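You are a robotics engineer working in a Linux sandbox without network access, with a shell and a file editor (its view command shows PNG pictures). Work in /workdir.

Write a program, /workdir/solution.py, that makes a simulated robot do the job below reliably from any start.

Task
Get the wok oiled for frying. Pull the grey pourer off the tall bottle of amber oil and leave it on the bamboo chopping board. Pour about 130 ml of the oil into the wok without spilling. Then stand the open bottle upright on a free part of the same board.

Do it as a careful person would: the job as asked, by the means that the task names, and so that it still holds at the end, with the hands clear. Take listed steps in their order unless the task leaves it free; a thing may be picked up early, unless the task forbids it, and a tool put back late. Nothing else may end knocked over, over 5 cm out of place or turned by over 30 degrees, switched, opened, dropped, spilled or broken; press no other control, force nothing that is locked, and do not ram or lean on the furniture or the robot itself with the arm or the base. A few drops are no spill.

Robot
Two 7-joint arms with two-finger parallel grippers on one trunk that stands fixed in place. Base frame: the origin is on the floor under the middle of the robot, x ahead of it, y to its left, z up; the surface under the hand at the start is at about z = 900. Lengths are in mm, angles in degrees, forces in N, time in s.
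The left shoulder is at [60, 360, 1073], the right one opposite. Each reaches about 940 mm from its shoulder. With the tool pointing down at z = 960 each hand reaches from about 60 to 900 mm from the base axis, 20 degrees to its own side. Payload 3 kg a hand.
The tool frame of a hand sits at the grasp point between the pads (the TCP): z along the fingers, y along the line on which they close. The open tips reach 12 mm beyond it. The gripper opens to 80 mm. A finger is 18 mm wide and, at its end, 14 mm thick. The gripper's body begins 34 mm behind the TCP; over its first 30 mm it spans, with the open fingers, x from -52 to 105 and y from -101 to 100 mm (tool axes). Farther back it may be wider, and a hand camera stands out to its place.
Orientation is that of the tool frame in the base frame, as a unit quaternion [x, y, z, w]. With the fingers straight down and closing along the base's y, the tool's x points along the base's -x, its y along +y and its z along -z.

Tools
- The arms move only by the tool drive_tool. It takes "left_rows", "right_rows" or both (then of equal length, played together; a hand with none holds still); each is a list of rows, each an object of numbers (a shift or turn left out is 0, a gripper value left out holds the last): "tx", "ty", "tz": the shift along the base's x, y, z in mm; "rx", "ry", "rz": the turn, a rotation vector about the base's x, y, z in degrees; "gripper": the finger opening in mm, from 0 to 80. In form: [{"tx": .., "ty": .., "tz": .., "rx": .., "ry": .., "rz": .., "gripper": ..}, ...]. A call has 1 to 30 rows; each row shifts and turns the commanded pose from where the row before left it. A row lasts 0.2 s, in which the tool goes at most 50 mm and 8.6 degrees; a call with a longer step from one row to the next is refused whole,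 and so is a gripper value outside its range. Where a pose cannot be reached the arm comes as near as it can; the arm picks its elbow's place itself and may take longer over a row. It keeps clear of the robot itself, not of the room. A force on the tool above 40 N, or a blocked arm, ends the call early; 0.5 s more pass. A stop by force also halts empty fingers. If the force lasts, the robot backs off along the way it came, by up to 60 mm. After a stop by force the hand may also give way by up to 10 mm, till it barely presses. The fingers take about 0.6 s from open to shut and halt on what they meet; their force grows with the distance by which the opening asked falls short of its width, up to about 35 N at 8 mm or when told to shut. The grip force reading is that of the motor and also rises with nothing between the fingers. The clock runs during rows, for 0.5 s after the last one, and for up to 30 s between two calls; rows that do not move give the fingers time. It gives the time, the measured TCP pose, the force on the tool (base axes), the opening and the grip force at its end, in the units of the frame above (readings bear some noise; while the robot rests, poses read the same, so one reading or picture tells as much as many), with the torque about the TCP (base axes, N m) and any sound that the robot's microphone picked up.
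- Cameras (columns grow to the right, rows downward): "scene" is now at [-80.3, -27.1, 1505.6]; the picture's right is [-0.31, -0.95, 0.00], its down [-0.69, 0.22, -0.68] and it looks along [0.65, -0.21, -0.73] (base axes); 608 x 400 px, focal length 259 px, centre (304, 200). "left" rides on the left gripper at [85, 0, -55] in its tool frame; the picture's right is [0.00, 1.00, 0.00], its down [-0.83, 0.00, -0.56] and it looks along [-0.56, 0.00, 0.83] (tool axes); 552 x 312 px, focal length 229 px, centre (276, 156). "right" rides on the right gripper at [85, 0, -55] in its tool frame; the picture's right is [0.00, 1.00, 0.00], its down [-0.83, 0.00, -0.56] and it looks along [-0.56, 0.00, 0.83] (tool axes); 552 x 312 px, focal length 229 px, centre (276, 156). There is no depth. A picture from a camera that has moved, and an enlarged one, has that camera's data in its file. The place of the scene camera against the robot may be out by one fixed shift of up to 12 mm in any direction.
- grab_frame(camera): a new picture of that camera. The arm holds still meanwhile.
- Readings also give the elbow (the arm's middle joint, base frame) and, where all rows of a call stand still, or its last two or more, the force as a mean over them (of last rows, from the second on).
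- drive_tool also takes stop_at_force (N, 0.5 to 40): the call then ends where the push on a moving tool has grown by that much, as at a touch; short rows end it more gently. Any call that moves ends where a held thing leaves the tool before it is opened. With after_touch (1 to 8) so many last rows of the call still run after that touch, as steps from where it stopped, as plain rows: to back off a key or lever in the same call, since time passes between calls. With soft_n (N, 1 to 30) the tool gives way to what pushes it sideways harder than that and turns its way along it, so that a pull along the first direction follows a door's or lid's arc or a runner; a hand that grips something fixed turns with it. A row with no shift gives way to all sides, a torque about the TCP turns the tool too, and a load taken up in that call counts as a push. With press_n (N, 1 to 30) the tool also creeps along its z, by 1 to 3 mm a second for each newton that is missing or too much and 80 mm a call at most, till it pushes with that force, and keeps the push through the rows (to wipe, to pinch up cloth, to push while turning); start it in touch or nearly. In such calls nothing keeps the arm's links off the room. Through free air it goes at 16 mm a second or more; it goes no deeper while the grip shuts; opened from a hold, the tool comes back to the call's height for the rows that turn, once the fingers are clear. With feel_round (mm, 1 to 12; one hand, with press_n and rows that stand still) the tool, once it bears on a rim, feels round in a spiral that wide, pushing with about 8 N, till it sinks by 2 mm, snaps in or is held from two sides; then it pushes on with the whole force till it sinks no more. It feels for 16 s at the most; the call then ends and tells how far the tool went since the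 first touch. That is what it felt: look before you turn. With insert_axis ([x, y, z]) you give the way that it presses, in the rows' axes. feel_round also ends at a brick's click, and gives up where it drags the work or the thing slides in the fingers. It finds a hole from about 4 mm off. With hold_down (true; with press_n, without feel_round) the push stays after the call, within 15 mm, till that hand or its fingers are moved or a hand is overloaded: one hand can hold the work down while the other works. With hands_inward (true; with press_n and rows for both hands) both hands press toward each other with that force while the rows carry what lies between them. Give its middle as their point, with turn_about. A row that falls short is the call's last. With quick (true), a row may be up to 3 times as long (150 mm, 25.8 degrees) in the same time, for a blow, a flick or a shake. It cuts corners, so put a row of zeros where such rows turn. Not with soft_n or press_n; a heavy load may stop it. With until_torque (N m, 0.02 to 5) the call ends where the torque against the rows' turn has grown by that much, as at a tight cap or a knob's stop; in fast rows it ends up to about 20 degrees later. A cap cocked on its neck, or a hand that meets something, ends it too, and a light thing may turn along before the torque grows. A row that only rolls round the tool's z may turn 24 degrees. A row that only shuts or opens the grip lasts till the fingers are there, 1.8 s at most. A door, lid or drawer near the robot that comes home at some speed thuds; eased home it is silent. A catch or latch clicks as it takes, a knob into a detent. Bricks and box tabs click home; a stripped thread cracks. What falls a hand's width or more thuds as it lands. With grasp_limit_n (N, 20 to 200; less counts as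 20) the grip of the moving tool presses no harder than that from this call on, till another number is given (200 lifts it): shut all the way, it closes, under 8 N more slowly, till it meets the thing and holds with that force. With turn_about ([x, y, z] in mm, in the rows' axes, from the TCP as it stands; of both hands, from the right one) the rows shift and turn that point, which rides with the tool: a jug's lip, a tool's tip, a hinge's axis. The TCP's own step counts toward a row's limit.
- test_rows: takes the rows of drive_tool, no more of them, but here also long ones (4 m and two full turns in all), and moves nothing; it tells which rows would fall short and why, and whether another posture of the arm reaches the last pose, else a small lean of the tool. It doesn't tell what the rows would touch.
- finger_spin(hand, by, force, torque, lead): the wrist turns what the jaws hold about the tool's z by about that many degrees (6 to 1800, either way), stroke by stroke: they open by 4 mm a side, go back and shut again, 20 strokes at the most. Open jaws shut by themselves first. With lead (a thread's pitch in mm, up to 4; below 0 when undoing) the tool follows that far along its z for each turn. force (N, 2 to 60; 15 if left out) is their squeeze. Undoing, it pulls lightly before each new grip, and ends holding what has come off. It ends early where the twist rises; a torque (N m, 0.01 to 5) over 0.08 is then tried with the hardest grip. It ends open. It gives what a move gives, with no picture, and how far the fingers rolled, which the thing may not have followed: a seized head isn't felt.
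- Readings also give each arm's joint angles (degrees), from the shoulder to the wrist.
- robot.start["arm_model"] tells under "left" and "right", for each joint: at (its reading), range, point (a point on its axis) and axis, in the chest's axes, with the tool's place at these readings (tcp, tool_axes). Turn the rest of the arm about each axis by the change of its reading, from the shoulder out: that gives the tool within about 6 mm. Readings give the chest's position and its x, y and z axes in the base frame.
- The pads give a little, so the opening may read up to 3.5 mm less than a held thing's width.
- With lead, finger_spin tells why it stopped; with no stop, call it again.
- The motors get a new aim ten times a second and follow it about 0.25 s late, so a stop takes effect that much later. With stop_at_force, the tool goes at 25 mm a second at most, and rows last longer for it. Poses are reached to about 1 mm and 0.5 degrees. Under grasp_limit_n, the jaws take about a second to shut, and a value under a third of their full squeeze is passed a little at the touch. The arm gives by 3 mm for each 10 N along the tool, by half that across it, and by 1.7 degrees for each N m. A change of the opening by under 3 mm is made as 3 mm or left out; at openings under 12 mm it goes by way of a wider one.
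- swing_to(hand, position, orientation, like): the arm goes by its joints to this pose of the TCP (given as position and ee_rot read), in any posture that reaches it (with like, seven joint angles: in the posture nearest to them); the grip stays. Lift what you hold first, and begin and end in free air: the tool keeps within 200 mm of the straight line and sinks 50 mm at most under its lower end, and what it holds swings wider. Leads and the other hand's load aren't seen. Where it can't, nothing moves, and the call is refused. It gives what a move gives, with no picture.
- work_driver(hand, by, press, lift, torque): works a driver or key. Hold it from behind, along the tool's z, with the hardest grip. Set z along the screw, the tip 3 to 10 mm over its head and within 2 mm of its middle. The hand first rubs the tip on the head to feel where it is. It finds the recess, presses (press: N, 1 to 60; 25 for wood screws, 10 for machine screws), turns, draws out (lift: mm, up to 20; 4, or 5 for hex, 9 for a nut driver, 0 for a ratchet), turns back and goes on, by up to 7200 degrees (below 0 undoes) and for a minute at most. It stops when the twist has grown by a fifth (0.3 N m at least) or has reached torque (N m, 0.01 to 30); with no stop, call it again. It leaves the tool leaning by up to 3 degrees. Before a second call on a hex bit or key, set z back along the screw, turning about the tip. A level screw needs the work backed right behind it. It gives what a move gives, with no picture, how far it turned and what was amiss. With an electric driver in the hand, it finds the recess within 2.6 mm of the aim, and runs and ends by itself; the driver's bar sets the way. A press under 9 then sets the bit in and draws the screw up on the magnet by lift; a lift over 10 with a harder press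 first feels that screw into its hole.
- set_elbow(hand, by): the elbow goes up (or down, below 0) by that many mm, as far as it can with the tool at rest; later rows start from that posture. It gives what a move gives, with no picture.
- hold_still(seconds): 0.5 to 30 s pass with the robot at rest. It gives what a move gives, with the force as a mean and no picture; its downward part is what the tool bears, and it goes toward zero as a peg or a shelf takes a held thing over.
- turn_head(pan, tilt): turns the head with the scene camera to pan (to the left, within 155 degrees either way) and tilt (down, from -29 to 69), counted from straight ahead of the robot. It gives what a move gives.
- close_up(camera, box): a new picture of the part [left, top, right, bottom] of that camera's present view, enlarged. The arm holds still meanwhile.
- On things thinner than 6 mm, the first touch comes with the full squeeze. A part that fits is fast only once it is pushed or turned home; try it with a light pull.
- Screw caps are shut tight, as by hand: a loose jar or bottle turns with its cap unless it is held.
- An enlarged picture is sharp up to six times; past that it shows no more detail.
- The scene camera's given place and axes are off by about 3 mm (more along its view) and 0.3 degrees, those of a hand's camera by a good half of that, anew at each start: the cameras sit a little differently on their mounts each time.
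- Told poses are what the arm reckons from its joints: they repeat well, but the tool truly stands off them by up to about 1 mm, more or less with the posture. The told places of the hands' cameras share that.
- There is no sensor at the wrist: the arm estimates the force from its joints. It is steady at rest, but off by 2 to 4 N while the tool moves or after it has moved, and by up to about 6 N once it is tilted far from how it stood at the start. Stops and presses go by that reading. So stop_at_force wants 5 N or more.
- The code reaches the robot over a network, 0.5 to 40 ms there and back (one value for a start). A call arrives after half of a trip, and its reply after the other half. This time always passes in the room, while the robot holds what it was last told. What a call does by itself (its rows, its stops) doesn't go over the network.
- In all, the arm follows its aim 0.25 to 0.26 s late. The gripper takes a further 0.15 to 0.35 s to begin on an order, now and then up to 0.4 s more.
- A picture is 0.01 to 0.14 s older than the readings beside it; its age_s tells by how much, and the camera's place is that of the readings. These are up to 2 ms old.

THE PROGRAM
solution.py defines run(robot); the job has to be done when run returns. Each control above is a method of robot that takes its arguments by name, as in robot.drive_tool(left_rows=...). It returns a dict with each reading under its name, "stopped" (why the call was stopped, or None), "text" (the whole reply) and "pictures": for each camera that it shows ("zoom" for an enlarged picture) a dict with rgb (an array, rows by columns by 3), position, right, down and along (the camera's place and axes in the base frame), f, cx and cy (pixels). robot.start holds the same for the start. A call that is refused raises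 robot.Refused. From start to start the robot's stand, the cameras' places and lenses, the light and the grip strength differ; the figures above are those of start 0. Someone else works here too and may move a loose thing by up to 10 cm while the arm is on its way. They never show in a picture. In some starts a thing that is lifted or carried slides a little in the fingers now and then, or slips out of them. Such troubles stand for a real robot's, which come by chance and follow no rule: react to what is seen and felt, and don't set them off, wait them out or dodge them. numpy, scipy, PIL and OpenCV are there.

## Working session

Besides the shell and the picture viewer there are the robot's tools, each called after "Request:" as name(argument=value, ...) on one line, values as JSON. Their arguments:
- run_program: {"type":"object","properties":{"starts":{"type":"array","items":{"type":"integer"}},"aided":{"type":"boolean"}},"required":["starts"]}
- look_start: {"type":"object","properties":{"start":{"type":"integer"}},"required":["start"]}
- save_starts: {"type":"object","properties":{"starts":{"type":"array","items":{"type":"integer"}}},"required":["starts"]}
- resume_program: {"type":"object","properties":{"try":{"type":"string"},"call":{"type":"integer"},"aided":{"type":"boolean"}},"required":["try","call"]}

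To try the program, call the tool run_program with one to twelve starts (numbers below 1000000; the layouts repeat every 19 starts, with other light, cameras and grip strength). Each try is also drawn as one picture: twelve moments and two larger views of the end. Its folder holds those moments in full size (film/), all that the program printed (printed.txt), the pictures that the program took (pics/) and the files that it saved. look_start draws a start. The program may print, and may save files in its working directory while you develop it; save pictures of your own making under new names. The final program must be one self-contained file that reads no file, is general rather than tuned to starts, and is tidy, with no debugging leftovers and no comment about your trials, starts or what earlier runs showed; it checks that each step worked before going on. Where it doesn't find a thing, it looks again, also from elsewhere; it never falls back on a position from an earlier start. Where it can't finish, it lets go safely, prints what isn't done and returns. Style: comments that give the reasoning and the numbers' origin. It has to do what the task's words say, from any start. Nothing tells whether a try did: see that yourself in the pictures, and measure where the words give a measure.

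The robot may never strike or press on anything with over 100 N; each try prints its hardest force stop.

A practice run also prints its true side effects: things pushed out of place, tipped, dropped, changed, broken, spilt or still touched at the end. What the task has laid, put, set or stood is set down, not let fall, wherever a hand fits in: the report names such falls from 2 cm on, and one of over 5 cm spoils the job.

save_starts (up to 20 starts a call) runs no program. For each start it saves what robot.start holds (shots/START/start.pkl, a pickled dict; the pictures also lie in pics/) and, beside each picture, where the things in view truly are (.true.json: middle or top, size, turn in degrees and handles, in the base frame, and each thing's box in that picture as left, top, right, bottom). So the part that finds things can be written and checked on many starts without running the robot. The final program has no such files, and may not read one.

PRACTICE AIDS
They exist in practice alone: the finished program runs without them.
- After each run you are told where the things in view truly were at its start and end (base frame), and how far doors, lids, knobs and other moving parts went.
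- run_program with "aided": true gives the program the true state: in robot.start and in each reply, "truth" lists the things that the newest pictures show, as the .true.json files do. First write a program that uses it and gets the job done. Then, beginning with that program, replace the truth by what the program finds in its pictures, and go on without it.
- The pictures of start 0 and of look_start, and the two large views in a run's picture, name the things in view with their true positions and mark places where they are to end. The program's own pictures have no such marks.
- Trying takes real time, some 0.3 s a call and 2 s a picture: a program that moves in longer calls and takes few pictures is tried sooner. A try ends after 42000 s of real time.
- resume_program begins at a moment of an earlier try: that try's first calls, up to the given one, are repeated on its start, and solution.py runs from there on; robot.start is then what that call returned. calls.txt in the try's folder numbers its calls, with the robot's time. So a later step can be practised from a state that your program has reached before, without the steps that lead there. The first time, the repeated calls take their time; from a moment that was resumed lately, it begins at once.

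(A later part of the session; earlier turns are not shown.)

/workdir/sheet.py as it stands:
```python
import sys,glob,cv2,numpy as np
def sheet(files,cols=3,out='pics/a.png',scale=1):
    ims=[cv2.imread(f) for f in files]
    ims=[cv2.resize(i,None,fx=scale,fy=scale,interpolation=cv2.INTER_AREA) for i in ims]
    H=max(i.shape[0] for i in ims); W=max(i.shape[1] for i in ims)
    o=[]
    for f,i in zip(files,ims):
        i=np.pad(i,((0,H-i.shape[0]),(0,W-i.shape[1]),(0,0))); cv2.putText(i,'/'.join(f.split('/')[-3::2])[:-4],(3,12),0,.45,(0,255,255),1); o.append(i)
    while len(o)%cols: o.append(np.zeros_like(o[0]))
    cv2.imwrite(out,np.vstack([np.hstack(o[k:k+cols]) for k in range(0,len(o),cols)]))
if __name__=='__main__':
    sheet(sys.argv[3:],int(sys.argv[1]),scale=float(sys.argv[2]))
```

Request:
run_program(starts=[52,53,54,55,56,57,58,59,60,61,62,63])

```text
start 52: the program ran to its end; ended at 149 s after 103 calls; force stops 0; side effects: none; picture: runs/030_start52/film.png
truly, at the start (base frame, mm): oil bottle middle [790.0, 0.0, 1013.0], turned -90.0 degrees; wok middle [440.0, -371.0, 1016.0], turned -148.0 degrees; bamboo chopping board middle [730.0, 310.0, 909.0], turned -90.0 degrees; pourer lid middle [790.0, -5.0, 1156.0], turned to -0.0 degrees (shut 0.0, open 75.0); oil pourer middle [790.0, 0.0, 1140.0], turned -90.0 degrees
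truly, at the end (base frame, mm): oil bottle middle [631.0, 148.0, 1031.0], turned -88.0 degrees; wok middle [440.0, -371.0, 1016.0], turned -148.0 degrees; bamboo chopping board middle [730.0, 310.0, 909.0], turned -90.0 degrees; pourer lid middle [725.0, 481.0, 947.0], turned to -0.0 degrees (shut 0.0, open 75.0); carrot slice middle [649.0, 438.0, 925.0], turned 104.0 degrees; dip dish middle [610.0, 25.0, 920.0], turned -90.0 degrees; carrot slice middle [649.0, 439.0, 920.0], turned 102.0 degrees; carrot slice middle [687.0, 423.0, 926.0], turned 3.0 degrees; oil pourer middle [726.0, 487.0, 931.0], turned -98.0 degrees; dial middle [610.0, -65.0, 948.0], turned to 0.0 degrees (shut 0.0, open 355.0); green bean middle [653.0, 580.0, 919.0], turned -174.0 degrees; green bean middle [650.0, 587.0, 919.0], turned -176.0 degrees; green bean middle [630.0, 618.0, 930.0], turned -139.0 degrees; green bean middle [650.0, 593.0, 919.0], turned -168.0 degrees; green bean middle [660.0, 604.0, 924.0], turned -159.0 degrees; green bean middle [673.0, 575.0, 914.0], turned -176.0 degrees
truly, parts that move: pourer lid turns from 0 (shut) to 75 (open) degrees: -0 at the start, -0 to -0 on the way, -0 at the end; dial turns from 0 (shut) to 355 (open) degrees: 0 at the start, 0 to 0 on the way, 0 at the end
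About 134 ml of oil are in the wok.

start 53: the program ran to its end; ended at 150 s after 103 calls; force stops 0; side effects: none; picture: runs/030_start53/film.png
truly, at the start (base frame, mm): oil bottle middle [840.0, 50.0, 1013.0], turned -90.0 degrees; wok middle [490.0, -321.0, 1016.0], turned -148.0 degrees; bamboo chopping board middle [780.0, 360.0, 909.0], turned -90.0 degrees; dial middle [660.0, -15.0, 948.0], turned to 0.0 degrees (shut 0.0, open 355.0); pourer lid middle [840.0, 45.0, 1156.0], turned to -0.0 degrees (shut 0.0, open 75.0); oil pourer middle [840.0, 50.0, 1140.0], turned -90.0 degrees; kitchen timer middle [660.0, -15.0, 917.0], turned -90.0 degrees; carrot stick middle [708.0, 323.0, 929.0], turned 20.0 degrees; dip dish middle [660.0, 75.0, 920.0], turned -90.0 degrees; bottle cap middle [880.0, -35.0, 1053.0], turned -100.0 degrees; carrot stick middle [712.0, 337.0, 924.0], turned -5.0 degrees; carrot stick middle [730.0, 334.0, 932.0], turned 26.0 degrees; carrot stick middle [720.0, 313.0, 920.0], turned 2.0 degrees; carrot stick middle [724.0, 324.0, 925.0], turned -4.0 degrees; carrot stick middle [727.0, 342.0, 931.0], turned 22.0 degrees; carrot stick middle [724.0, 330.0, 925.0], turned -6.0 degrees
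truly, at the end (base frame, mm): oil bottle middle [684.0, 200.0, 1031.0], turned -87.0 degrees; wok middle [490.0, -321.0, 1016.0], turned -148.0 degrees; bamboo chopping board middle [780.0, 360.0, 909.0], turned -90.0 degrees; pourer lid middle [771.0, 539.0, 947.0], turned to -0.0 degrees (shut 0.0, open 75.0); carrot slice middle [699.0, 488.0, 925.0], turned 104.0 degrees; dip dish middle [660.0, 75.0, 920.0], turned -90.0 degrees; carrot slice middle [699.0, 489.0, 920.0], turned 102.0 degrees; carrot slice middle [737.0, 473.0, 926.0], turned 3.0 degrees; oil pourer middle [771.0, 544.0, 931.0], turned -88.0 degrees; dial middle [660.0, -15.0, 948.0], turned to 0.0 degrees (shut 0.0, open 355.0); green bean middle [703.0, 630.0, 919.0], turned -174.0 degrees; green bean middle [700.0, 637.0, 919.0], turned -176.0 degrees; green bean middle [700.0, 643.0, 919.0], turned -168.0 degrees; green bean middle [680.0, 668.0, 930.0], turned -139.0 degrees; green bean middle [710.0, 654.0, 924.0], turned -159.0 degrees; carrot stick middle [740.0, 395.0, 930.0], turned -29.0 degrees
truly, parts that move: dial turns from 0 (shut) to 355 (open) degrees: 0 at the start, 0 to 0 on the way, 0 at the end; pourer lid turns from 0 (shut) to 75 (open) degrees: -0 at the start, -0 to -0 on the way, -0 at the end
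About 135 ml of oil are in the wok.

start 54: the program ran to its end; ended at 166 s after 115 calls; force stops 0; side effects: none; picture: runs/030_start54/film.png
truly, at the start (base frame, mm): oil bottle middle [790.0, 0.0, 1013.0], turned -90.0 degrees; wok middle [440.0, -371.0, 1016.0], turned -148.0 degrees; bamboo chopping board middle [730.0, 310.0, 909.0], turned -90.0 degrees; pourer lid middle [790.0, -5.0, 1156.0], turned to -0.0 degrees (shut 0.0, open 75.0); oil pourer middle [790.0, 0.0, 1140.0], turned -90.0 degrees; bottle cap middle [830.0, -85.0, 1053.0], turned -100.0 degrees; dial middle [610.0, -65.0, 948.0], turned to 0.0 degrees (shut 0.0, open 355.0); carrot stick middle [658.0, 273.0, 929.0], turned 20.0 degrees; carrot stick middle [681.0, 284.0, 932.0], turned 26.0 degrees; carrot stick middle [677.0, 292.0, 931.0], turned 22.0 degrees; carrot stick middle [674.0, 274.0, 925.0], turned -4.0 degrees; kitchen timer middle [610.0, -65.0, 917.0], turned -90.0 degrees; carrot stick middle [662.0, 287.0, 924.0], turned -5.0 degrees; carrot stick middle [670.0, 263.0, 920.0], turned 2.0 degrees; carrot stick middle [674.0, 280.0, 925.0], turned -6.0 degrees; carrot stick middle [672.0, 269.0, 920.0], turned -2.0 degrees
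truly, at the end (base frame, mm): oil bottle middle [627.0, 150.0, 1031.0], turned -88.0 degrees; wok middle [440.0, -371.0, 1016.0], turned -148.0 degrees; bamboo chopping board middle [730.0, 310.0, 909.0], turned -90.0 degrees; pourer lid middle [709.0, 482.0, 947.0], turned to -0.0 degrees (shut 0.0, open 75.0); carrot slice middle [649.0, 438.0, 925.0], turned 104.0 degrees; dip dish middle [610.0, 25.0, 920.0], turned -90.0 degrees; carrot slice middle [649.0, 439.0, 920.0], turned 102.0 degrees; carrot slice middle [687.0, 423.0, 926.0], turned 3.0 degrees; oil pourer middle [708.0, 488.0, 931.0], turned -88.0 degrees; dial middle [610.0, -65.0, 948.0], turned to 0.0 degrees (shut 0.0, open 355.0); green bean middle [653.0, 580.0, 919.0], turned -174.0 degrees; green bean middle [650.0, 587.0, 919.0], turned -176.0 degrees; carrot stick middle [690.0, 345.0, 930.0], turned -29.0 degrees; green bean middle [630.0, 618.0, 930.0], turned -139.0 degrees; green bean middle [651.0, 593.0, 919.0], turned -168.0 degrees; green bean middle [661.0, 604.0, 924.0], turned -159.0 degrees
truly, parts that move: pourer lid turns from 0 (shut) to 75 (open) degrees: -0 at the start, -0 to -0 on the way, -0 at the end; dial turns from 0 (shut) to 355 (open) degrees: 0 at the start, 0 to 0 on the way, 0 at the end
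About 127 ml of oil are in the wok.

start 55: the program ran to its end; ended at 168 s after 122 calls; force stops 0; side effects: none; picture: runs/030_start55/film.png
truly, at the start (base frame, mm): oil bottle middle [790.0, 0.0, 1013.0], turned -90.0 degrees; wok middle [440.0, -371.0, 1016.0], turned -148.0 degrees; bamboo chopping board middle [730.0, 310.0, 909.0], turned -90.0 degrees; pourer lid middle [790.0, -5.0, 1156.0], turned to -0.0 degrees (shut 0.0, open 75.0); oil pourer middle [790.0, 0.0, 1140.0], turned -90.0 degrees; dial middle [610.0, -65.0, 948.0], turned to 0.0 degrees (shut 0.0, open 355.0); bottle cap middle [830.0, -85.0, 1053.0], turned -100.0 degrees; kitchen timer middle [610.0, -65.0, 917.0], turned -90.0 degrees; carrot stick middle [658.0, 273.0, 929.0], turned 20.0 degrees; carrot stick middle [647.0, 305.0, 920.0], turned -12.0 degrees; carrot stick middle [662.0, 287.0, 924.0], turned -5.0 degrees; carrot stick middle [681.0, 284.0, 932.0], turned 26.0 degrees; carrot stick middle [677.0, 292.0, 931.0], turned 22.0 degrees; wooden spatula middle [725.0, -155.0, 906.0], turned 1.0 degrees; carrot stick middle [667.0, 306.0, 924.0], turned -15.0 degrees; carrot stick middle [674.0, 280.0, 925.0], turned -6.0 degrees
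truly, at the end (base frame, mm): oil bottle middle [630.0, 151.0, 1031.0], turned -89.0 degrees; wok middle [440.0, -371.0, 1016.0], turned -148.0 degrees; bamboo chopping board middle [730.0, 310.0, 909.0], turned -90.0 degrees; pourer lid middle [721.0, 476.0, 947.0], turned to -0.0 degrees (shut 0.0, open 75.0); carrot slice middle [649.0, 438.0, 925.0], turned 104.0 degrees; dip dish middle [610.0, 25.0, 920.0], turned -90.0 degrees; carrot slice middle [649.0, 439.0, 920.0], turned 102.0 degrees; carrot slice middle [687.0, 423.0, 926.0], turned 3.0 degrees; oil pourer middle [721.0, 482.0, 931.0], turned -92.0 degrees; dial middle [610.0, -65.0, 948.0], turned to 0.0 degrees (shut 0.0, open 355.0); green bean middle [653.0, 580.0, 919.0], turned -174.0 degrees; green bean middle [650.0, 587.0, 919.0], turned -176.0 degrees; carrot stick middle [690.0, 345.0, 930.0], turned -29.0 degrees; green bean middle [630.0, 618.0, 930.0], turned -139.0 degrees; green bean middle [651.0, 593.0, 919.0], turned -168.0 degrees; green bean middle [661.0, 604.0, 924.0], turned -159.0 degrees
truly, parts that move: pourer lid turns from 0 (shut) to 75 (open) degrees: -0 at the start, -0 to -0 on the way, -0 at the end; dial turns from 0 (shut) to 355 (open) degrees: 0 at the start, 0 to 0 on the way, 0 at the end
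About 130 ml of oil are in the wok.

start 56: the program ran to its end; ended at 173 s after 123 calls; force stops 0; side effects: none; picture: runs/030_start56/film.png
truly, at the start (base frame, mm): oil bottle middle [790.0, 0.0, 1013.0], turned -90.0 degrees; wok middle [440.0, -371.0, 1016.0], turned -148.0 degrees; bamboo chopping board middle [730.0, 310.0, 909.0], turned -90.0 degrees; pourer lid middle [790.0, -5.0, 1156.0], turned to -0.0 degrees (shut 0.0, open 75.0); oil pourer middle [790.0, 0.0, 1140.0], turned -90.0 degrees
truly, at the end (base frame, mm): oil bottle middle [625.0, 149.0, 1031.0], turned -88.0 degrees; wok middle [440.0, -371.0, 1016.0], turned -148.0 degrees; bamboo chopping board middle [730.0, 310.0, 909.0], turned -90.0 degrees; pourer lid middle [706.0, 485.0, 947.0], turned to -0.0 degrees (shut 0.0, open 75.0); carrot slice middle [649.0, 438.0, 925.0], turned 104.0 degrees; dip dish middle [610.0, 25.0, 920.0], turned -90.0 degrees; carrot slice middle [649.0, 439.0, 920.0], turned 102.0 degrees; carrot slice middle [687.0, 423.0, 926.0], turned 3.0 degrees; oil pourer middle [705.0, 490.0, 931.0], turned -80.0 degrees; dial middle [610.0, -65.0, 948.0], turned to 0.0 degrees (shut 0.0, open 355.0); green bean middle [653.0, 580.0, 919.0], turned -174.0 degrees; green bean middle [650.0, 587.0, 919.0], turned -176.0 degrees; carrot stick middle [690.0, 345.0, 930.0], turned -29.0 degrees; green bean middle [630.0, 618.0, 930.0], turned -139.0 degrees; green bean middle [650.0, 593.0, 919.0], turned -168.0 degrees; green bean middle [660.0, 604.0, 924.0], turned -159.0 degrees
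truly, parts that move: pourer lid turns from 0 (shut) to 75 (open) degrees: -0 at the start, -0 to -0 on the way, -0 at the end; dial turns from 0 (shut) to 355 (open) degrees: 0 at the start, 0 to 0 on the way, 0 at the end
About 126 ml of oil are in the wok.

start 57: the program ran to its end; ended at 149 s after 103 calls; force stops 0; side effects: none; picture: runs/030_start57/film.png
truly, at the start (base frame, mm): oil bottle middle [840.0, -50.0, 1013.0], turned -90.0 degrees; wok middle [490.0, -421.0, 1016.0], turned -148.0 degrees; bamboo chopping board middle [780.0, 260.0, 909.0], turned -90.0 degrees; carrot stick middle [708.0, 223.0, 929.0], turned 20.0 degrees; carrot stick middle [727.0, 242.0, 931.0], turned 22.0 degrees; carrot stick middle [730.0, 234.0, 932.0], turned 26.0 degrees; carrot stick middle [712.0, 237.0, 924.0], turned -5.0 degrees; carrot stick middle [724.0, 271.0, 931.0], turned -12.0 degrees; carrot stick middle [717.0, 256.0, 924.0], turned -15.0 degrees; carrot stick middle [728.0, 278.0, 931.0], turned -13.0 degrees; carrot stick middle [722.0, 248.0, 925.0], turned -11.0 degrees; carrot stick middle [723.0, 242.0, 926.0], turned -10.0 degrees; pourer lid middle [840.0, -55.0, 1156.0], turned to -0.0 degrees (shut 0.0, open 75.0); carrot stick middle [724.0, 224.0, 925.0], turned -4.0 degrees; carrot stick middle [734.0, 287.0, 931.0], turned -19.0 degrees; carrot stick middle [725.0, 270.0, 926.0], turned -12.0 degrees
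truly, at the end (base frame, mm): oil bottle middle [682.0, 99.0, 1031.0], turned -88.0 degrees; wok middle [490.0, -421.0, 1016.0], turned -148.0 degrees; bamboo chopping board middle [780.0, 260.0, 909.0], turned -90.0 degrees; pourer lid middle [774.0, 435.0, 947.0], turned to -0.0 degrees (shut 0.0, open 75.0); carrot slice middle [699.0, 388.0, 925.0], turned 104.0 degrees; dip dish middle [660.0, -25.0, 920.0], turned -90.0 degrees; carrot slice middle [699.0, 389.0, 920.0], turned 102.0 degrees; carrot slice middle [737.0, 373.0, 926.0], turned 3.0 degrees; oil pourer middle [774.0, 440.0, 931.0], turned -89.0 degrees; dial middle [660.0, -115.0, 948.0], turned to 0.0 degrees (shut 0.0, open 355.0); green bean middle [703.0, 530.0, 919.0], turned -174.0 degrees; green bean middle [700.0, 537.0, 919.0], turned -176.0 degrees; green bean middle [680.0, 568.0, 930.0], turned -139.0 degrees; green bean middle [700.0, 543.0, 919.0], turned -168.0 degrees; carrot stick middle [740.0, 295.0, 930.0], turned -29.0 degrees; green bean middle [710.0, 554.0, 924.0], turned -159.0 degrees
truly, parts that move: pourer lid turns from 0 (shut) to 75 (open) degrees: -0 at the start, -0 to -0 on the way, -0 at the end; dial turns from 0 (shut) to 355 (open) degrees: 0 at the start, 0 to 0 on the way, 0 at the end
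About 129 ml of oil are in the wok.

start 58: the program ran to its end; ended at 148 s after 103 calls; force stops 0; side effects: none; picture: runs/030_start58/film.png
truly, at the start (base frame, mm): oil bottle middle [790.0, 50.0, 1013.0], turned -90.0 degrees; wok middle [440.0, -321.0, 1016.0], turned -148.0 degrees; bamboo chopping board middle [730.0, 360.0, 909.0], turned -90.0 degrees
truly, at the end (base frame, mm): oil bottle middle [629.0, 201.0, 1031.0], turned -90.0 degrees; wok middle [440.0, -321.0, 1016.0], turned -148.0 degrees; bamboo chopping board middle [730.0, 360.0, 909.0], turned -90.0 degrees; pourer lid middle [726.0, 530.0, 947.0], turned to -0.0 degrees (shut 0.0, open 75.0); carrot slice middle [649.0, 488.0, 925.0], turned 104.0 degrees; dip dish middle [610.0, 75.0, 920.0], turned -90.0 degrees; carrot slice middle [649.0, 489.0, 920.0], turned 102.0 degrees; carrot slice middle [687.0, 473.0, 926.0], turned 3.0 degrees; oil pourer middle [726.0, 535.0, 931.0], turned -89.0 degrees; dial middle [610.0, -15.0, 948.0], turned to 0.0 degrees (shut 0.0, open 355.0); green bean middle [653.0, 630.0, 919.0], turned -174.0 degrees; green bean middle [650.0, 637.0, 919.0], turned -176.0 degrees; carrot stick middle [690.0, 395.0, 930.0], turned -29.0 degrees; green bean middle [650.0, 643.0, 919.0], turned -168.0 degrees; green bean middle [630.0, 668.0, 930.0], turned -139.0 degrees; green bean middle [660.0, 654.0, 924.0], turned -159.0 degrees
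truly, parts that move: pourer lid turns from 0 (shut) to 75 (open) degrees: -0 at the start, -0 to -0 on the way, -0 at the end; dial turns from 0 (shut) to 355 (open) degrees: 0 at the start, 0 to 0 on the way, 0 at the end
About 134 ml of oil are in the wok.

start 59: the program ran to its end; ended at 191 s after 137 calls; force stops 0; side effects: none; picture: runs/030_start59/film.png
truly, at the start (base frame, mm): oil bottle middle [840.0, 50.0, 1013.0], turned -90.0 degrees; wok middle [490.0, -321.0, 1016.0], turned -148.0 degrees; bamboo chopping board middle [780.0, 360.0, 909.0], turned -90.0 degrees; carrot stick middle [708.0, 323.0, 929.0], turned 20.0 degrees; carrot stick middle [712.0, 337.0, 924.0], turned -5.0 degrees; carrot stick middle [730.0, 334.0, 932.0], turned 26.0 degrees; carrot stick middle [727.0, 342.0, 931.0], turned 22.0 degrees; carrot stick middle [717.0, 356.0, 924.0], turned -15.0 degrees; carrot stick middle [724.0, 324.0, 925.0], turned -4.0 degrees; carrot stick middle [722.0, 348.0, 925.0], turned -11.0 degrees; carrot stick middle [723.0, 342.0, 926.0], turned -10.0 degrees; carrot stick middle [720.0, 313.0, 920.0], turned 2.0 degrees; carrot stick middle [724.0, 371.0, 931.0], turned -12.0 degrees; carrot stick middle [722.0, 319.0, 920.0], turned -2.0 degrees; carrot stick middle [728.0, 378.0, 931.0], turned -13.0 degrees; carrot stick middle [725.0, 370.0, 926.0], turned -12.0 degrees
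truly, at the end (base frame, mm): oil bottle middle [677.0, 203.0, 1031.0], turned -87.0 degrees; wok middle [490.0, -321.0, 1016.0], turned -148.0 degrees; bamboo chopping board middle [780.0, 360.0, 909.0], turned -90.0 degrees; pourer lid middle [775.0, 538.0, 947.0], turned to -0.0 degrees (shut 0.0, open 75.0); carrot slice middle [699.0, 488.0, 925.0], turned 104.0 degrees; dip dish middle [660.0, 75.0, 920.0], turned -90.0 degrees; carrot slice middle [699.0, 489.0, 920.0], turned 102.0 degrees; carrot slice middle [737.0, 473.0, 926.0], turned 3.0 degrees; oil pourer middle [774.0, 543.0, 931.0], turned -88.0 degrees; dial middle [660.0, -15.0, 948.0], turned to 0.0 degrees (shut 0.0, open 355.0); green bean middle [703.0, 630.0, 919.0], turned -174.0 degrees; green bean middle [700.0, 637.0, 919.0], turned -176.0 degrees; green bean middle [680.0, 668.0, 930.0], turned -139.0 degrees; green bean middle [700.0, 643.0, 919.0], turned -168.0 degrees; green bean middle [710.0, 654.0, 924.0], turned -159.0 degrees; green bean middle [673.0, 649.0, 920.0], turned 18.0 degrees
truly, parts that move: dial turns from 0 (shut) to 355 (open) degrees: 0 at the start, 0 to 0 on the way, 0 at the end; pourer lid turns from 0 (shut) to 75 (open) degrees: -0 at the start, -0 to -0 on the way, -0 at the end
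About 135 ml of oil are in the wok.

start 60: the program ran to its end; ended at 152 s after 103 calls; force stops 0; side effects: none; picture: runs/030_start60/film.png
truly, at the start (base frame, mm): oil bottle middle [790.0, 0.0, 1013.0], turned -90.0 degrees; wok middle [440.0, -371.0, 1016.0], turned -148.0 degrees; bamboo chopping board middle [730.0, 310.0, 909.0], turned -90.0 degrees; pourer lid middle [790.0, -5.0, 1156.0], turned to -0.0 degrees (shut 0.0, open 75.0); oil pourer middle [790.0, 0.0, 1140.0], turned -90.0 degrees; carrot stick middle [658.0, 273.0, 929.0], turned 20.0 degrees; carrot stick middle [680.0, 284.0, 932.0], turned 26.0 degrees; carrot stick middle [677.0, 292.0, 931.0], turned 22.0 degrees; carrot stick middle [674.0, 274.0, 925.0], turned -4.0 degrees; carrot stick middle [662.0, 287.0, 924.0], turned -5.0 degrees; carrot stick middle [674.0, 280.0, 925.0], turned -6.0 degrees; carrot stick middle [670.0, 263.0, 920.0], turned 2.0 degrees; carrot stick middle [673.0, 292.0, 926.0], turned -10.0 degrees; carrot stick middle [672.0, 269.0, 920.0], turned -2.0 degrees; carrot stick middle [672.0, 298.0, 925.0], turned -11.0 degrees; carrot stick middle [674.0, 321.0, 931.0], turned -12.0 degrees
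truly, at the end (base frame, mm): oil bottle middle [628.0, 151.0, 1031.0], turned -89.0 degrees; wok middle [440.0, -371.0, 1016.0], turned -148.0 degrees; bamboo chopping board middle [730.0, 310.0, 909.0], turned -90.0 degrees; pourer lid middle [717.0, 481.0, 947.0], turned to -0.0 degrees (shut 0.0, open 75.0); carrot slice middle [649.0, 438.0, 925.0], turned 104.0 degrees; dip dish middle [610.0, 25.0, 920.0], turned -90.0 degrees; carrot slice middle [649.0, 439.0, 920.0], turned 102.0 degrees; carrot slice middle [687.0, 423.0, 926.0], turned 3.0 degrees; oil pourer middle [717.0, 486.0, 931.0], turned -89.0 degrees; dial middle [610.0, -65.0, 948.0], turned to 0.0 degrees (shut 0.0, open 355.0); green bean middle [653.0, 580.0, 919.0], turned -174.0 degrees; green bean middle [650.0, 587.0, 919.0], turned -176.0 degrees; green bean middle [630.0, 618.0, 930.0], turned -139.0 degrees; green bean middle [650.0, 593.0, 919.0], turned -168.0 degrees; green bean middle [660.0, 604.0, 924.0], turned -159.0 degrees; carrot stick middle [690.0, 345.0, 930.0], turned -29.0 degrees
truly, parts that move: pourer lid turns from 0 (shut) to 75 (open) degrees: -0 at the start, -0 to -0 on the way, -0 at the end; dial turns from 0 (shut) to 355 (open) degrees: 0 at the start, 0 to 0 on the way, 0 at the end
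About 124 ml of oil are in the wok.

start 61: the program ran to its end; ended at 152 s after 103 calls; force stops 0; side effects: none; picture: runs/030_start61/film.png
truly, at the start (base frame, mm): oil bottle middle [840.0, -50.0, 1013.0], turned -90.0 degrees; wok middle [490.0, -421.0, 1016.0], turned -148.0 degrees; bamboo chopping board middle [780.0, 260.0, 909.0], turned -90.0 degrees; carrot stick middle [708.0, 223.0, 929.0], turned 20.0 degrees; pourer lid middle [840.0, -55.0, 1156.0], turned to -0.0 degrees (shut 0.0, open 75.0); carrot stick middle [712.0, 237.0, 924.0], turned -5.0 degrees; carrot stick middle [731.0, 234.0, 932.0], turned 26.0 degrees; carrot stick middle [727.0, 242.0, 931.0], turned 22.0 degrees; oil pourer middle [840.0, -50.0, 1140.0], turned -90.0 degrees; carrot stick middle [724.0, 224.0, 925.0], turned -4.0 degrees; carrot stick middle [724.0, 230.0, 925.0], turned -6.0 degrees; carrot stick middle [717.0, 256.0, 924.0], turned -15.0 degrees; carrot stick middle [720.0, 213.0, 920.0], turned 2.0 degrees; carrot stick middle [722.0, 248.0, 925.0], turned -11.0 degrees; carrot stick middle [723.0, 242.0, 926.0], turned -10.0 degrees; carrot stick middle [724.0, 271.0, 931.0], turned -12.0 degrees
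truly, at the end (base frame, mm): oil bottle middle [680.0, 95.0, 1031.0], turned -89.0 degrees; wok middle [490.0, -421.0, 1016.0], turned -148.0 degrees; bamboo chopping board middle [780.0, 260.0, 909.0], turned -90.0 degrees; pourer lid middle [768.0, 429.0, 947.0], turned to -0.0 degrees (shut 0.0, open 75.0); dip dish middle [660.0, -25.0, 920.0], turned -90.0 degrees; carrot slice middle [699.0, 388.0, 925.0], turned 104.0 degrees; carrot slice middle [699.0, 389.0, 920.0], turned 102.0 degrees; carrot slice middle [737.0, 373.0, 926.0], turned 3.0 degrees; oil pourer middle [768.0, 434.0, 931.0], turned -88.0 degrees; dial middle [660.0, -115.0, 948.0], turned to 0.0 degrees (shut 0.0, open 355.0); green bean middle [703.0, 530.0, 919.0], turned -174.0 degrees; carrot stick middle [740.0, 295.0, 930.0], turned -29.0 degrees; green bean middle [700.0, 537.0, 919.0], turned -176.0 degrees; carrot stick middle [734.0, 287.0, 931.0], turned -19.0 degrees; green bean middle [701.0, 543.0, 919.0], turned -168.0 degrees; green bean middle [680.0, 568.0, 930.0], turned -139.0 degrees
truly, parts that move: pourer lid turns from 0 (shut) to 75 (open) degrees: -0 at the start, -0 to -0 on the way, -0 at the end; dial turns from 0 (shut) to 355 (open) degrees: 0 at the start, 0 to 0 on the way, 0 at the end
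About 131 ml of oil are in the wok.

start 62: the program ran to its end; ended at 177 s after 127 calls; force stops 0; side effects: none; picture: runs/030_start62/film.png
truly, at the start (base frame, mm): oil bottle middle [790.0, 50.0, 1013.0], turned -90.0 degrees; wok middle [440.0, -321.0, 1016.0], turned -148.0 degrees; bamboo chopping board middle [730.0, 360.0, 909.0], turned -90.0 degrees; pourer lid middle [790.0, 45.0, 1156.0], turned to -0.0 degrees (shut 0.0, open 75.0); oil pourer middle [790.0, 50.0, 1140.0], turned -90.0 degrees; carrot stick middle [658.0, 323.0, 929.0], turned 20.0 degrees; dial middle [610.0, -15.0, 948.0], turned to 0.0 degrees (shut 0.0, open 355.0); carrot stick middle [680.0, 334.0, 932.0], turned 26.0 degrees; carrot stick middle [662.0, 337.0, 924.0], turned -5.0 degrees; carrot stick middle [677.0, 342.0, 931.0], turned 22.0 degrees; carrot stick middle [674.0, 324.0, 925.0], turned -4.0 degrees; carrot stick middle [674.0, 330.0, 925.0], turned -6.0 degrees; carrot stick middle [670.0, 313.0, 920.0], turned 2.0 degrees; carrot stick middle [667.0, 356.0, 924.0], turned -15.0 degrees; carrot stick middle [673.0, 342.0, 926.0], turned -10.0 degrees; carrot stick middle [672.0, 319.0, 920.0], turned -2.0 degrees
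truly, at the end (base frame, mm): oil bottle middle [631.0, 196.0, 1031.0], turned -85.0 degrees; wok middle [440.0, -321.0, 1016.0], turned -148.0 degrees; bamboo chopping board middle [730.0, 360.0, 909.0], turned -90.0 degrees; pourer lid middle [710.0, 534.0, 947.0], turned to -0.0 degrees (shut 0.0, open 75.0); carrot slice middle [649.0, 488.0, 925.0], turned 104.0 degrees; dip dish middle [610.0, 75.0, 920.0], turned -90.0 degrees; carrot slice middle [649.0, 489.0, 920.0], turned 102.0 degrees; carrot slice middle [687.0, 473.0, 926.0], turned 3.0 degrees; oil pourer middle [709.0, 539.0, 931.0], turned -80.0 degrees; dial middle [610.0, -15.0, 948.0], turned to 0.0 degrees (shut 0.0, open 355.0); green bean middle [653.0, 630.0, 919.0], turned -174.0 degrees; green bean middle [650.0, 637.0, 919.0], turned -176.0 degrees; carrot stick middle [690.0, 395.0, 930.0], turned -29.0 degrees; carrot stick middle [684.0, 387.0, 931.0], turned -19.0 degrees; green bean middle [650.0, 643.0, 919.0], turned -168.0 degrees; green bean middle [660.0, 654.0, 924.0], turned -159.0 degrees
truly, parts that move: pourer lid turns from 0 (shut) to 75 (open) degrees: -0 at the start, -0 to -0 on the way, -0 at the end; dial turns from 0 (shut) to 355 (open) degrees: 0 at the start, 0 to 0 on the way, 0 at the end
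About 124 ml of oil are in the wok.

start 63: the program ran to its end; ended at 147 s after 103 calls; force stops 0; side effects: none; picture: runs/030_start63/film.png
truly, at the start (base frame, mm): oil bottle middle [840.0, 50.0, 1013.0], turned -90.0 degrees; wok middle [490.0, -321.0, 1016.0], turned -148.0 degrees; bamboo chopping board middle [780.0, 360.0, 909.0], turned -90.0 degrees
truly, at the end (base frame, mm): oil bottle middle [681.0, 205.0, 1031.0], turned -88.0 degrees; wok middle [490.0, -321.0, 1016.0], turned -148.0 degrees; bamboo chopping board middle [780.0, 360.0, 909.0], turned -90.0 degrees; pourer lid middle [778.0, 531.0, 947.0], turned to -0.0 degrees (shut 0.0, open 75.0); carrot slice middle [699.0, 488.0, 925.0], turned 104.0 degrees; dip dish middle [660.0, 75.0, 920.0], turned -90.0 degrees; carrot slice middle [699.0, 489.0, 920.0], turned 102.0 degrees; carrot slice middle [737.0, 473.0, 926.0], turned 3.0 degrees; oil pourer middle [777.0, 536.0, 931.0], turned -86.0 degrees; green bean middle [703.0, 630.0, 919.0], turned -174.0 degrees; dial middle [660.0, -15.0, 948.0], turned to 0.0 degrees (shut 0.0, open 355.0); green bean middle [700.0, 637.0, 919.0], turned -176.0 degrees; green bean middle [680.0, 668.0, 930.0], turned -139.0 degrees; green bean middle [700.0, 643.0, 919.0], turned -168.0 degrees; green bean middle [710.0, 654.0, 924.0], turned -159.0 degrees; carrot stick middle [740.0, 395.0, 930.0], turned -29.0 degrees
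truly, parts that move: dial turns from 0 (shut) to 355 (open) degrees: 0 at the start, 0 to 0 on the way, 0 at the end; pourer lid turns from 0 (shut) to 75 (open) degrees: -0 at the start, -0 to -0 on the way, -0 at the end
About 122 ml of oil are in the wok.
```

```bash
cd /workdir && cmp solution.py final_b.py && echo "solution.py is the tested file"; for s in 52 54 55 56 59 62; do echo "== $s"; ls runs/030_start$s/pics/*.png | sed 's/.*\///; s/.png//' | tr '\n' ' '; echo; done; cat runs/030_start*/printed.txt; python3 - <<'E'
import glob
from sheet import sheet
sheet([sorted(glob.glob(f'runs/030_start{s}/film/*.png'))[-1] for s in range(52,64)],4,out='pics/b.png',scale=0.8)
sheet([f for f in sorted(glob.glob('runs/030_start55/pics/*_left.png')+glob.glob('runs/030_start55/pics/*_right.png')) if 43<int(f.split('/')[-1][:3])<112],4,out='pics/a.png',scale=0.85)
E
```

```text
solution.py is the tested file
== 52
000_left 000_right 000_scene 007_scene 010_left 013_left 015_left 033_right 035_right 037_left 038_zoom 041_left 042_zoom 044_left 046_right 050_right 070_left 075_right 100_right 102_right 105_left 106_zoom 108_left 109_zoom 111_left 113_right 124_right 
== 54
000_left 000_right 000_scene 007_scene 010_left 013_left 015_left 025_left 027_left 029_left 047_right 050_right 052_left 053_zoom 055_left 056_zoom 059_left 061_right 064_right 084_left 090_right 114_right 117_right 119_left 120_zoom 122_left 123_zoom 125_left 127_right 138_right 
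== 55
000_left 000_right 000_scene 007_scene 010_left 013_left 015_left 033_right 035_right 037_left 038_zoom 041_left 042_zoom 044_left 046_right 050_right 065_left 069_right 072_left 077_left 093_left 096_right 122_right 124_right 126_left 127_zoom 129_left 130_zoom 132_left 134_right 145_right 
== 56
000_left 000_right 000_scene 007_scene 010_left 013_left 015_left 033_right 036_right 038_left 039_zoom 041_left 042_zoom 045_left 047_right 050_right 070_left 079_right 081_right 091_right 093_right 100_right 124_right 126_right 128_left 129_zoom 132_left 133_zoom 135_left 137_right 148_right 
== 59
000_left 000_right 000_scene 007_scene 010_left 013_left 015_left 025_left 027_left 029_left 039_left 041_left 044_left 061_right 064_right 066_left 067_zoom 069_left 070_zoom 073_left 075_right 078_right 098_left 107_right 109_right 115_right 139_right 141_right 143_left 144_zoom 146_left 147_zoom 150_left 152_right 162_right 
== 62
000_left 000_right 000_scene 007_scene 010_left 013_left 015_left 025_left 027_left 029_left 039_left 042_left 044_left 062_right 065_right 067_left 068_zoom 070_left 071_zoom 074_left 076_right 079_right 099_left 104_right 129_right 131_right 133_left 134_zoom 136_left 137_zoom 139_left 141_right 152_right 
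About 134 ml of oil are in the wok.
About 135 ml of oil are in the wok.
About 127 ml of oil are in the wok.
About 130 ml of oil are in the wok.
About 126 ml of oil are in the wok.
About 129 ml of oil are in the wok.
About 134 ml of oil are in the wok.
About 135 ml of oil are in the wok.
About 124 ml of oil are in the wok.
About 131 ml of oil are in the wok.
About 124 ml of oil are in the wok.
About 122 ml of oil are in the wok.
```

View /workdir/pics/b.png

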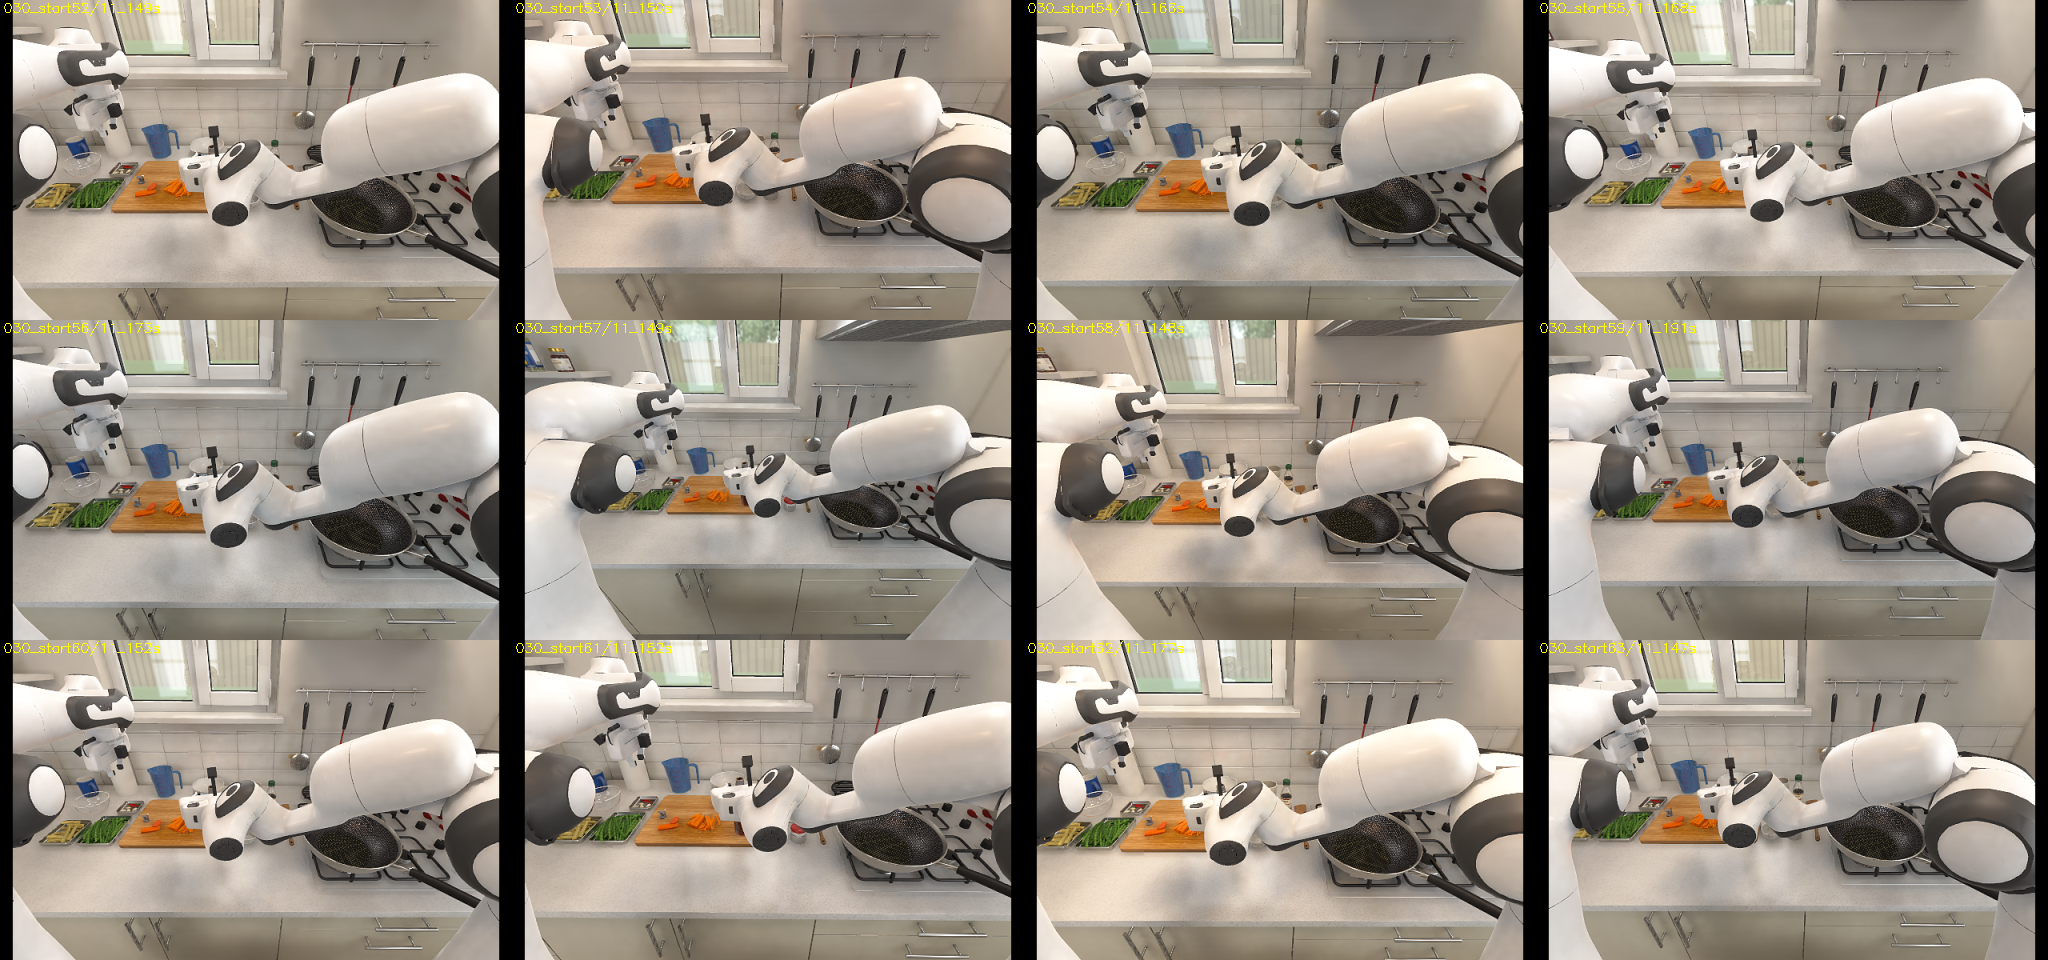

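View /workdir/pics/a.png

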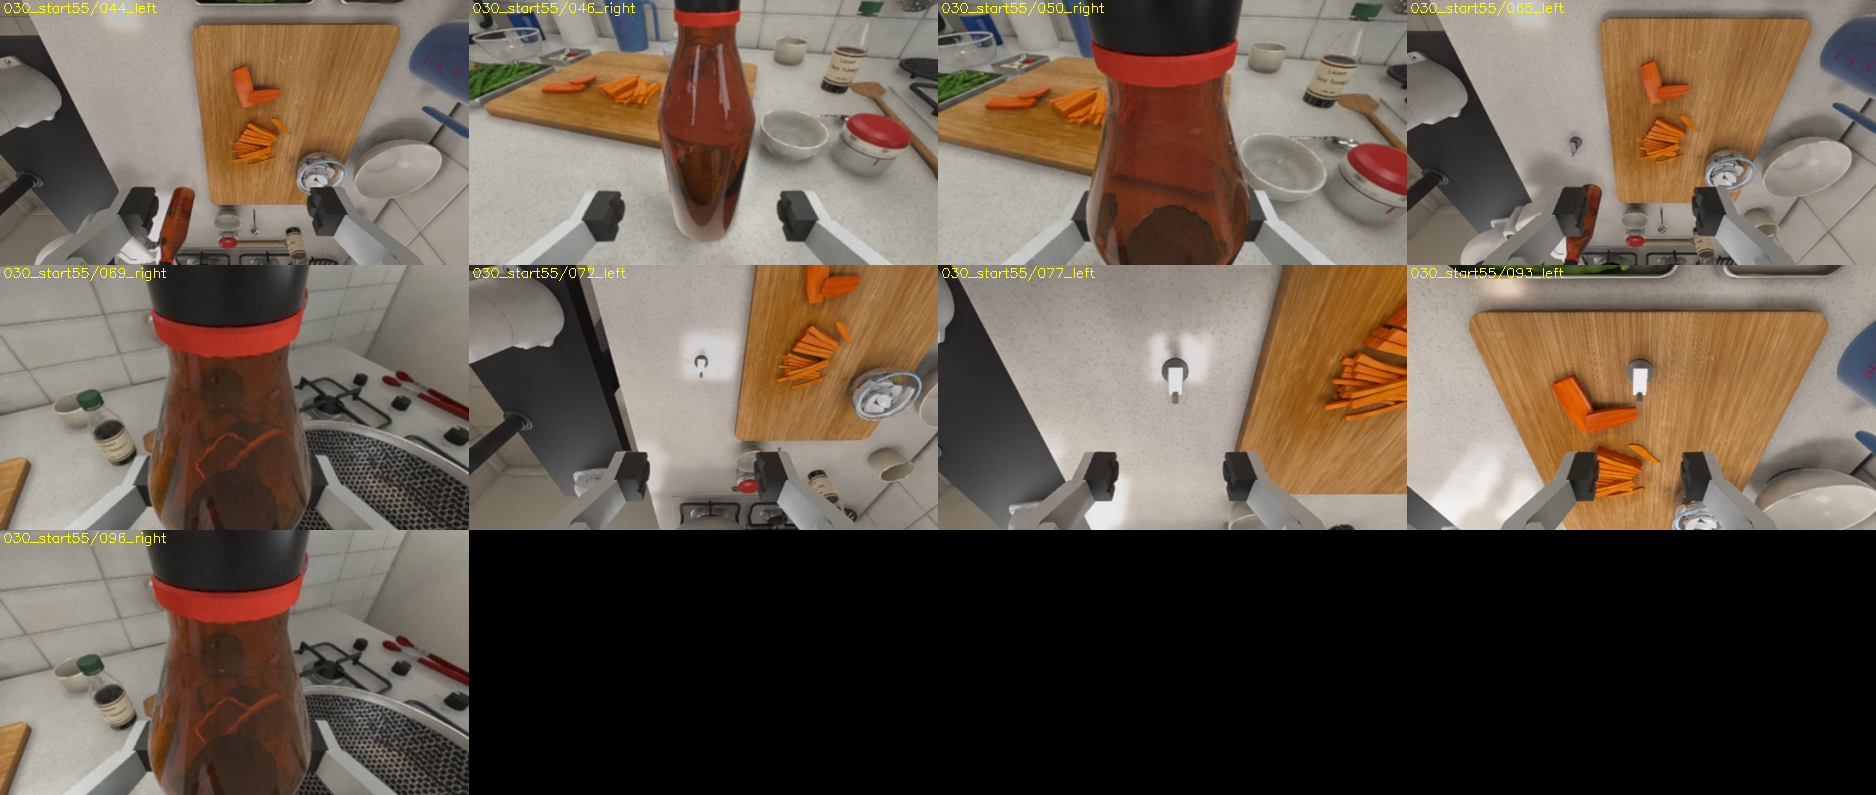

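```bash
cd /workdir && cmp solution.py final_b.py && echo same && python3 -m py_compile solution.py && wc -l solution.py && grep -nE "open\(|pickle|imwrite|\.save\(|truth" solution.py
```

```text
same
1061 solution.py
```

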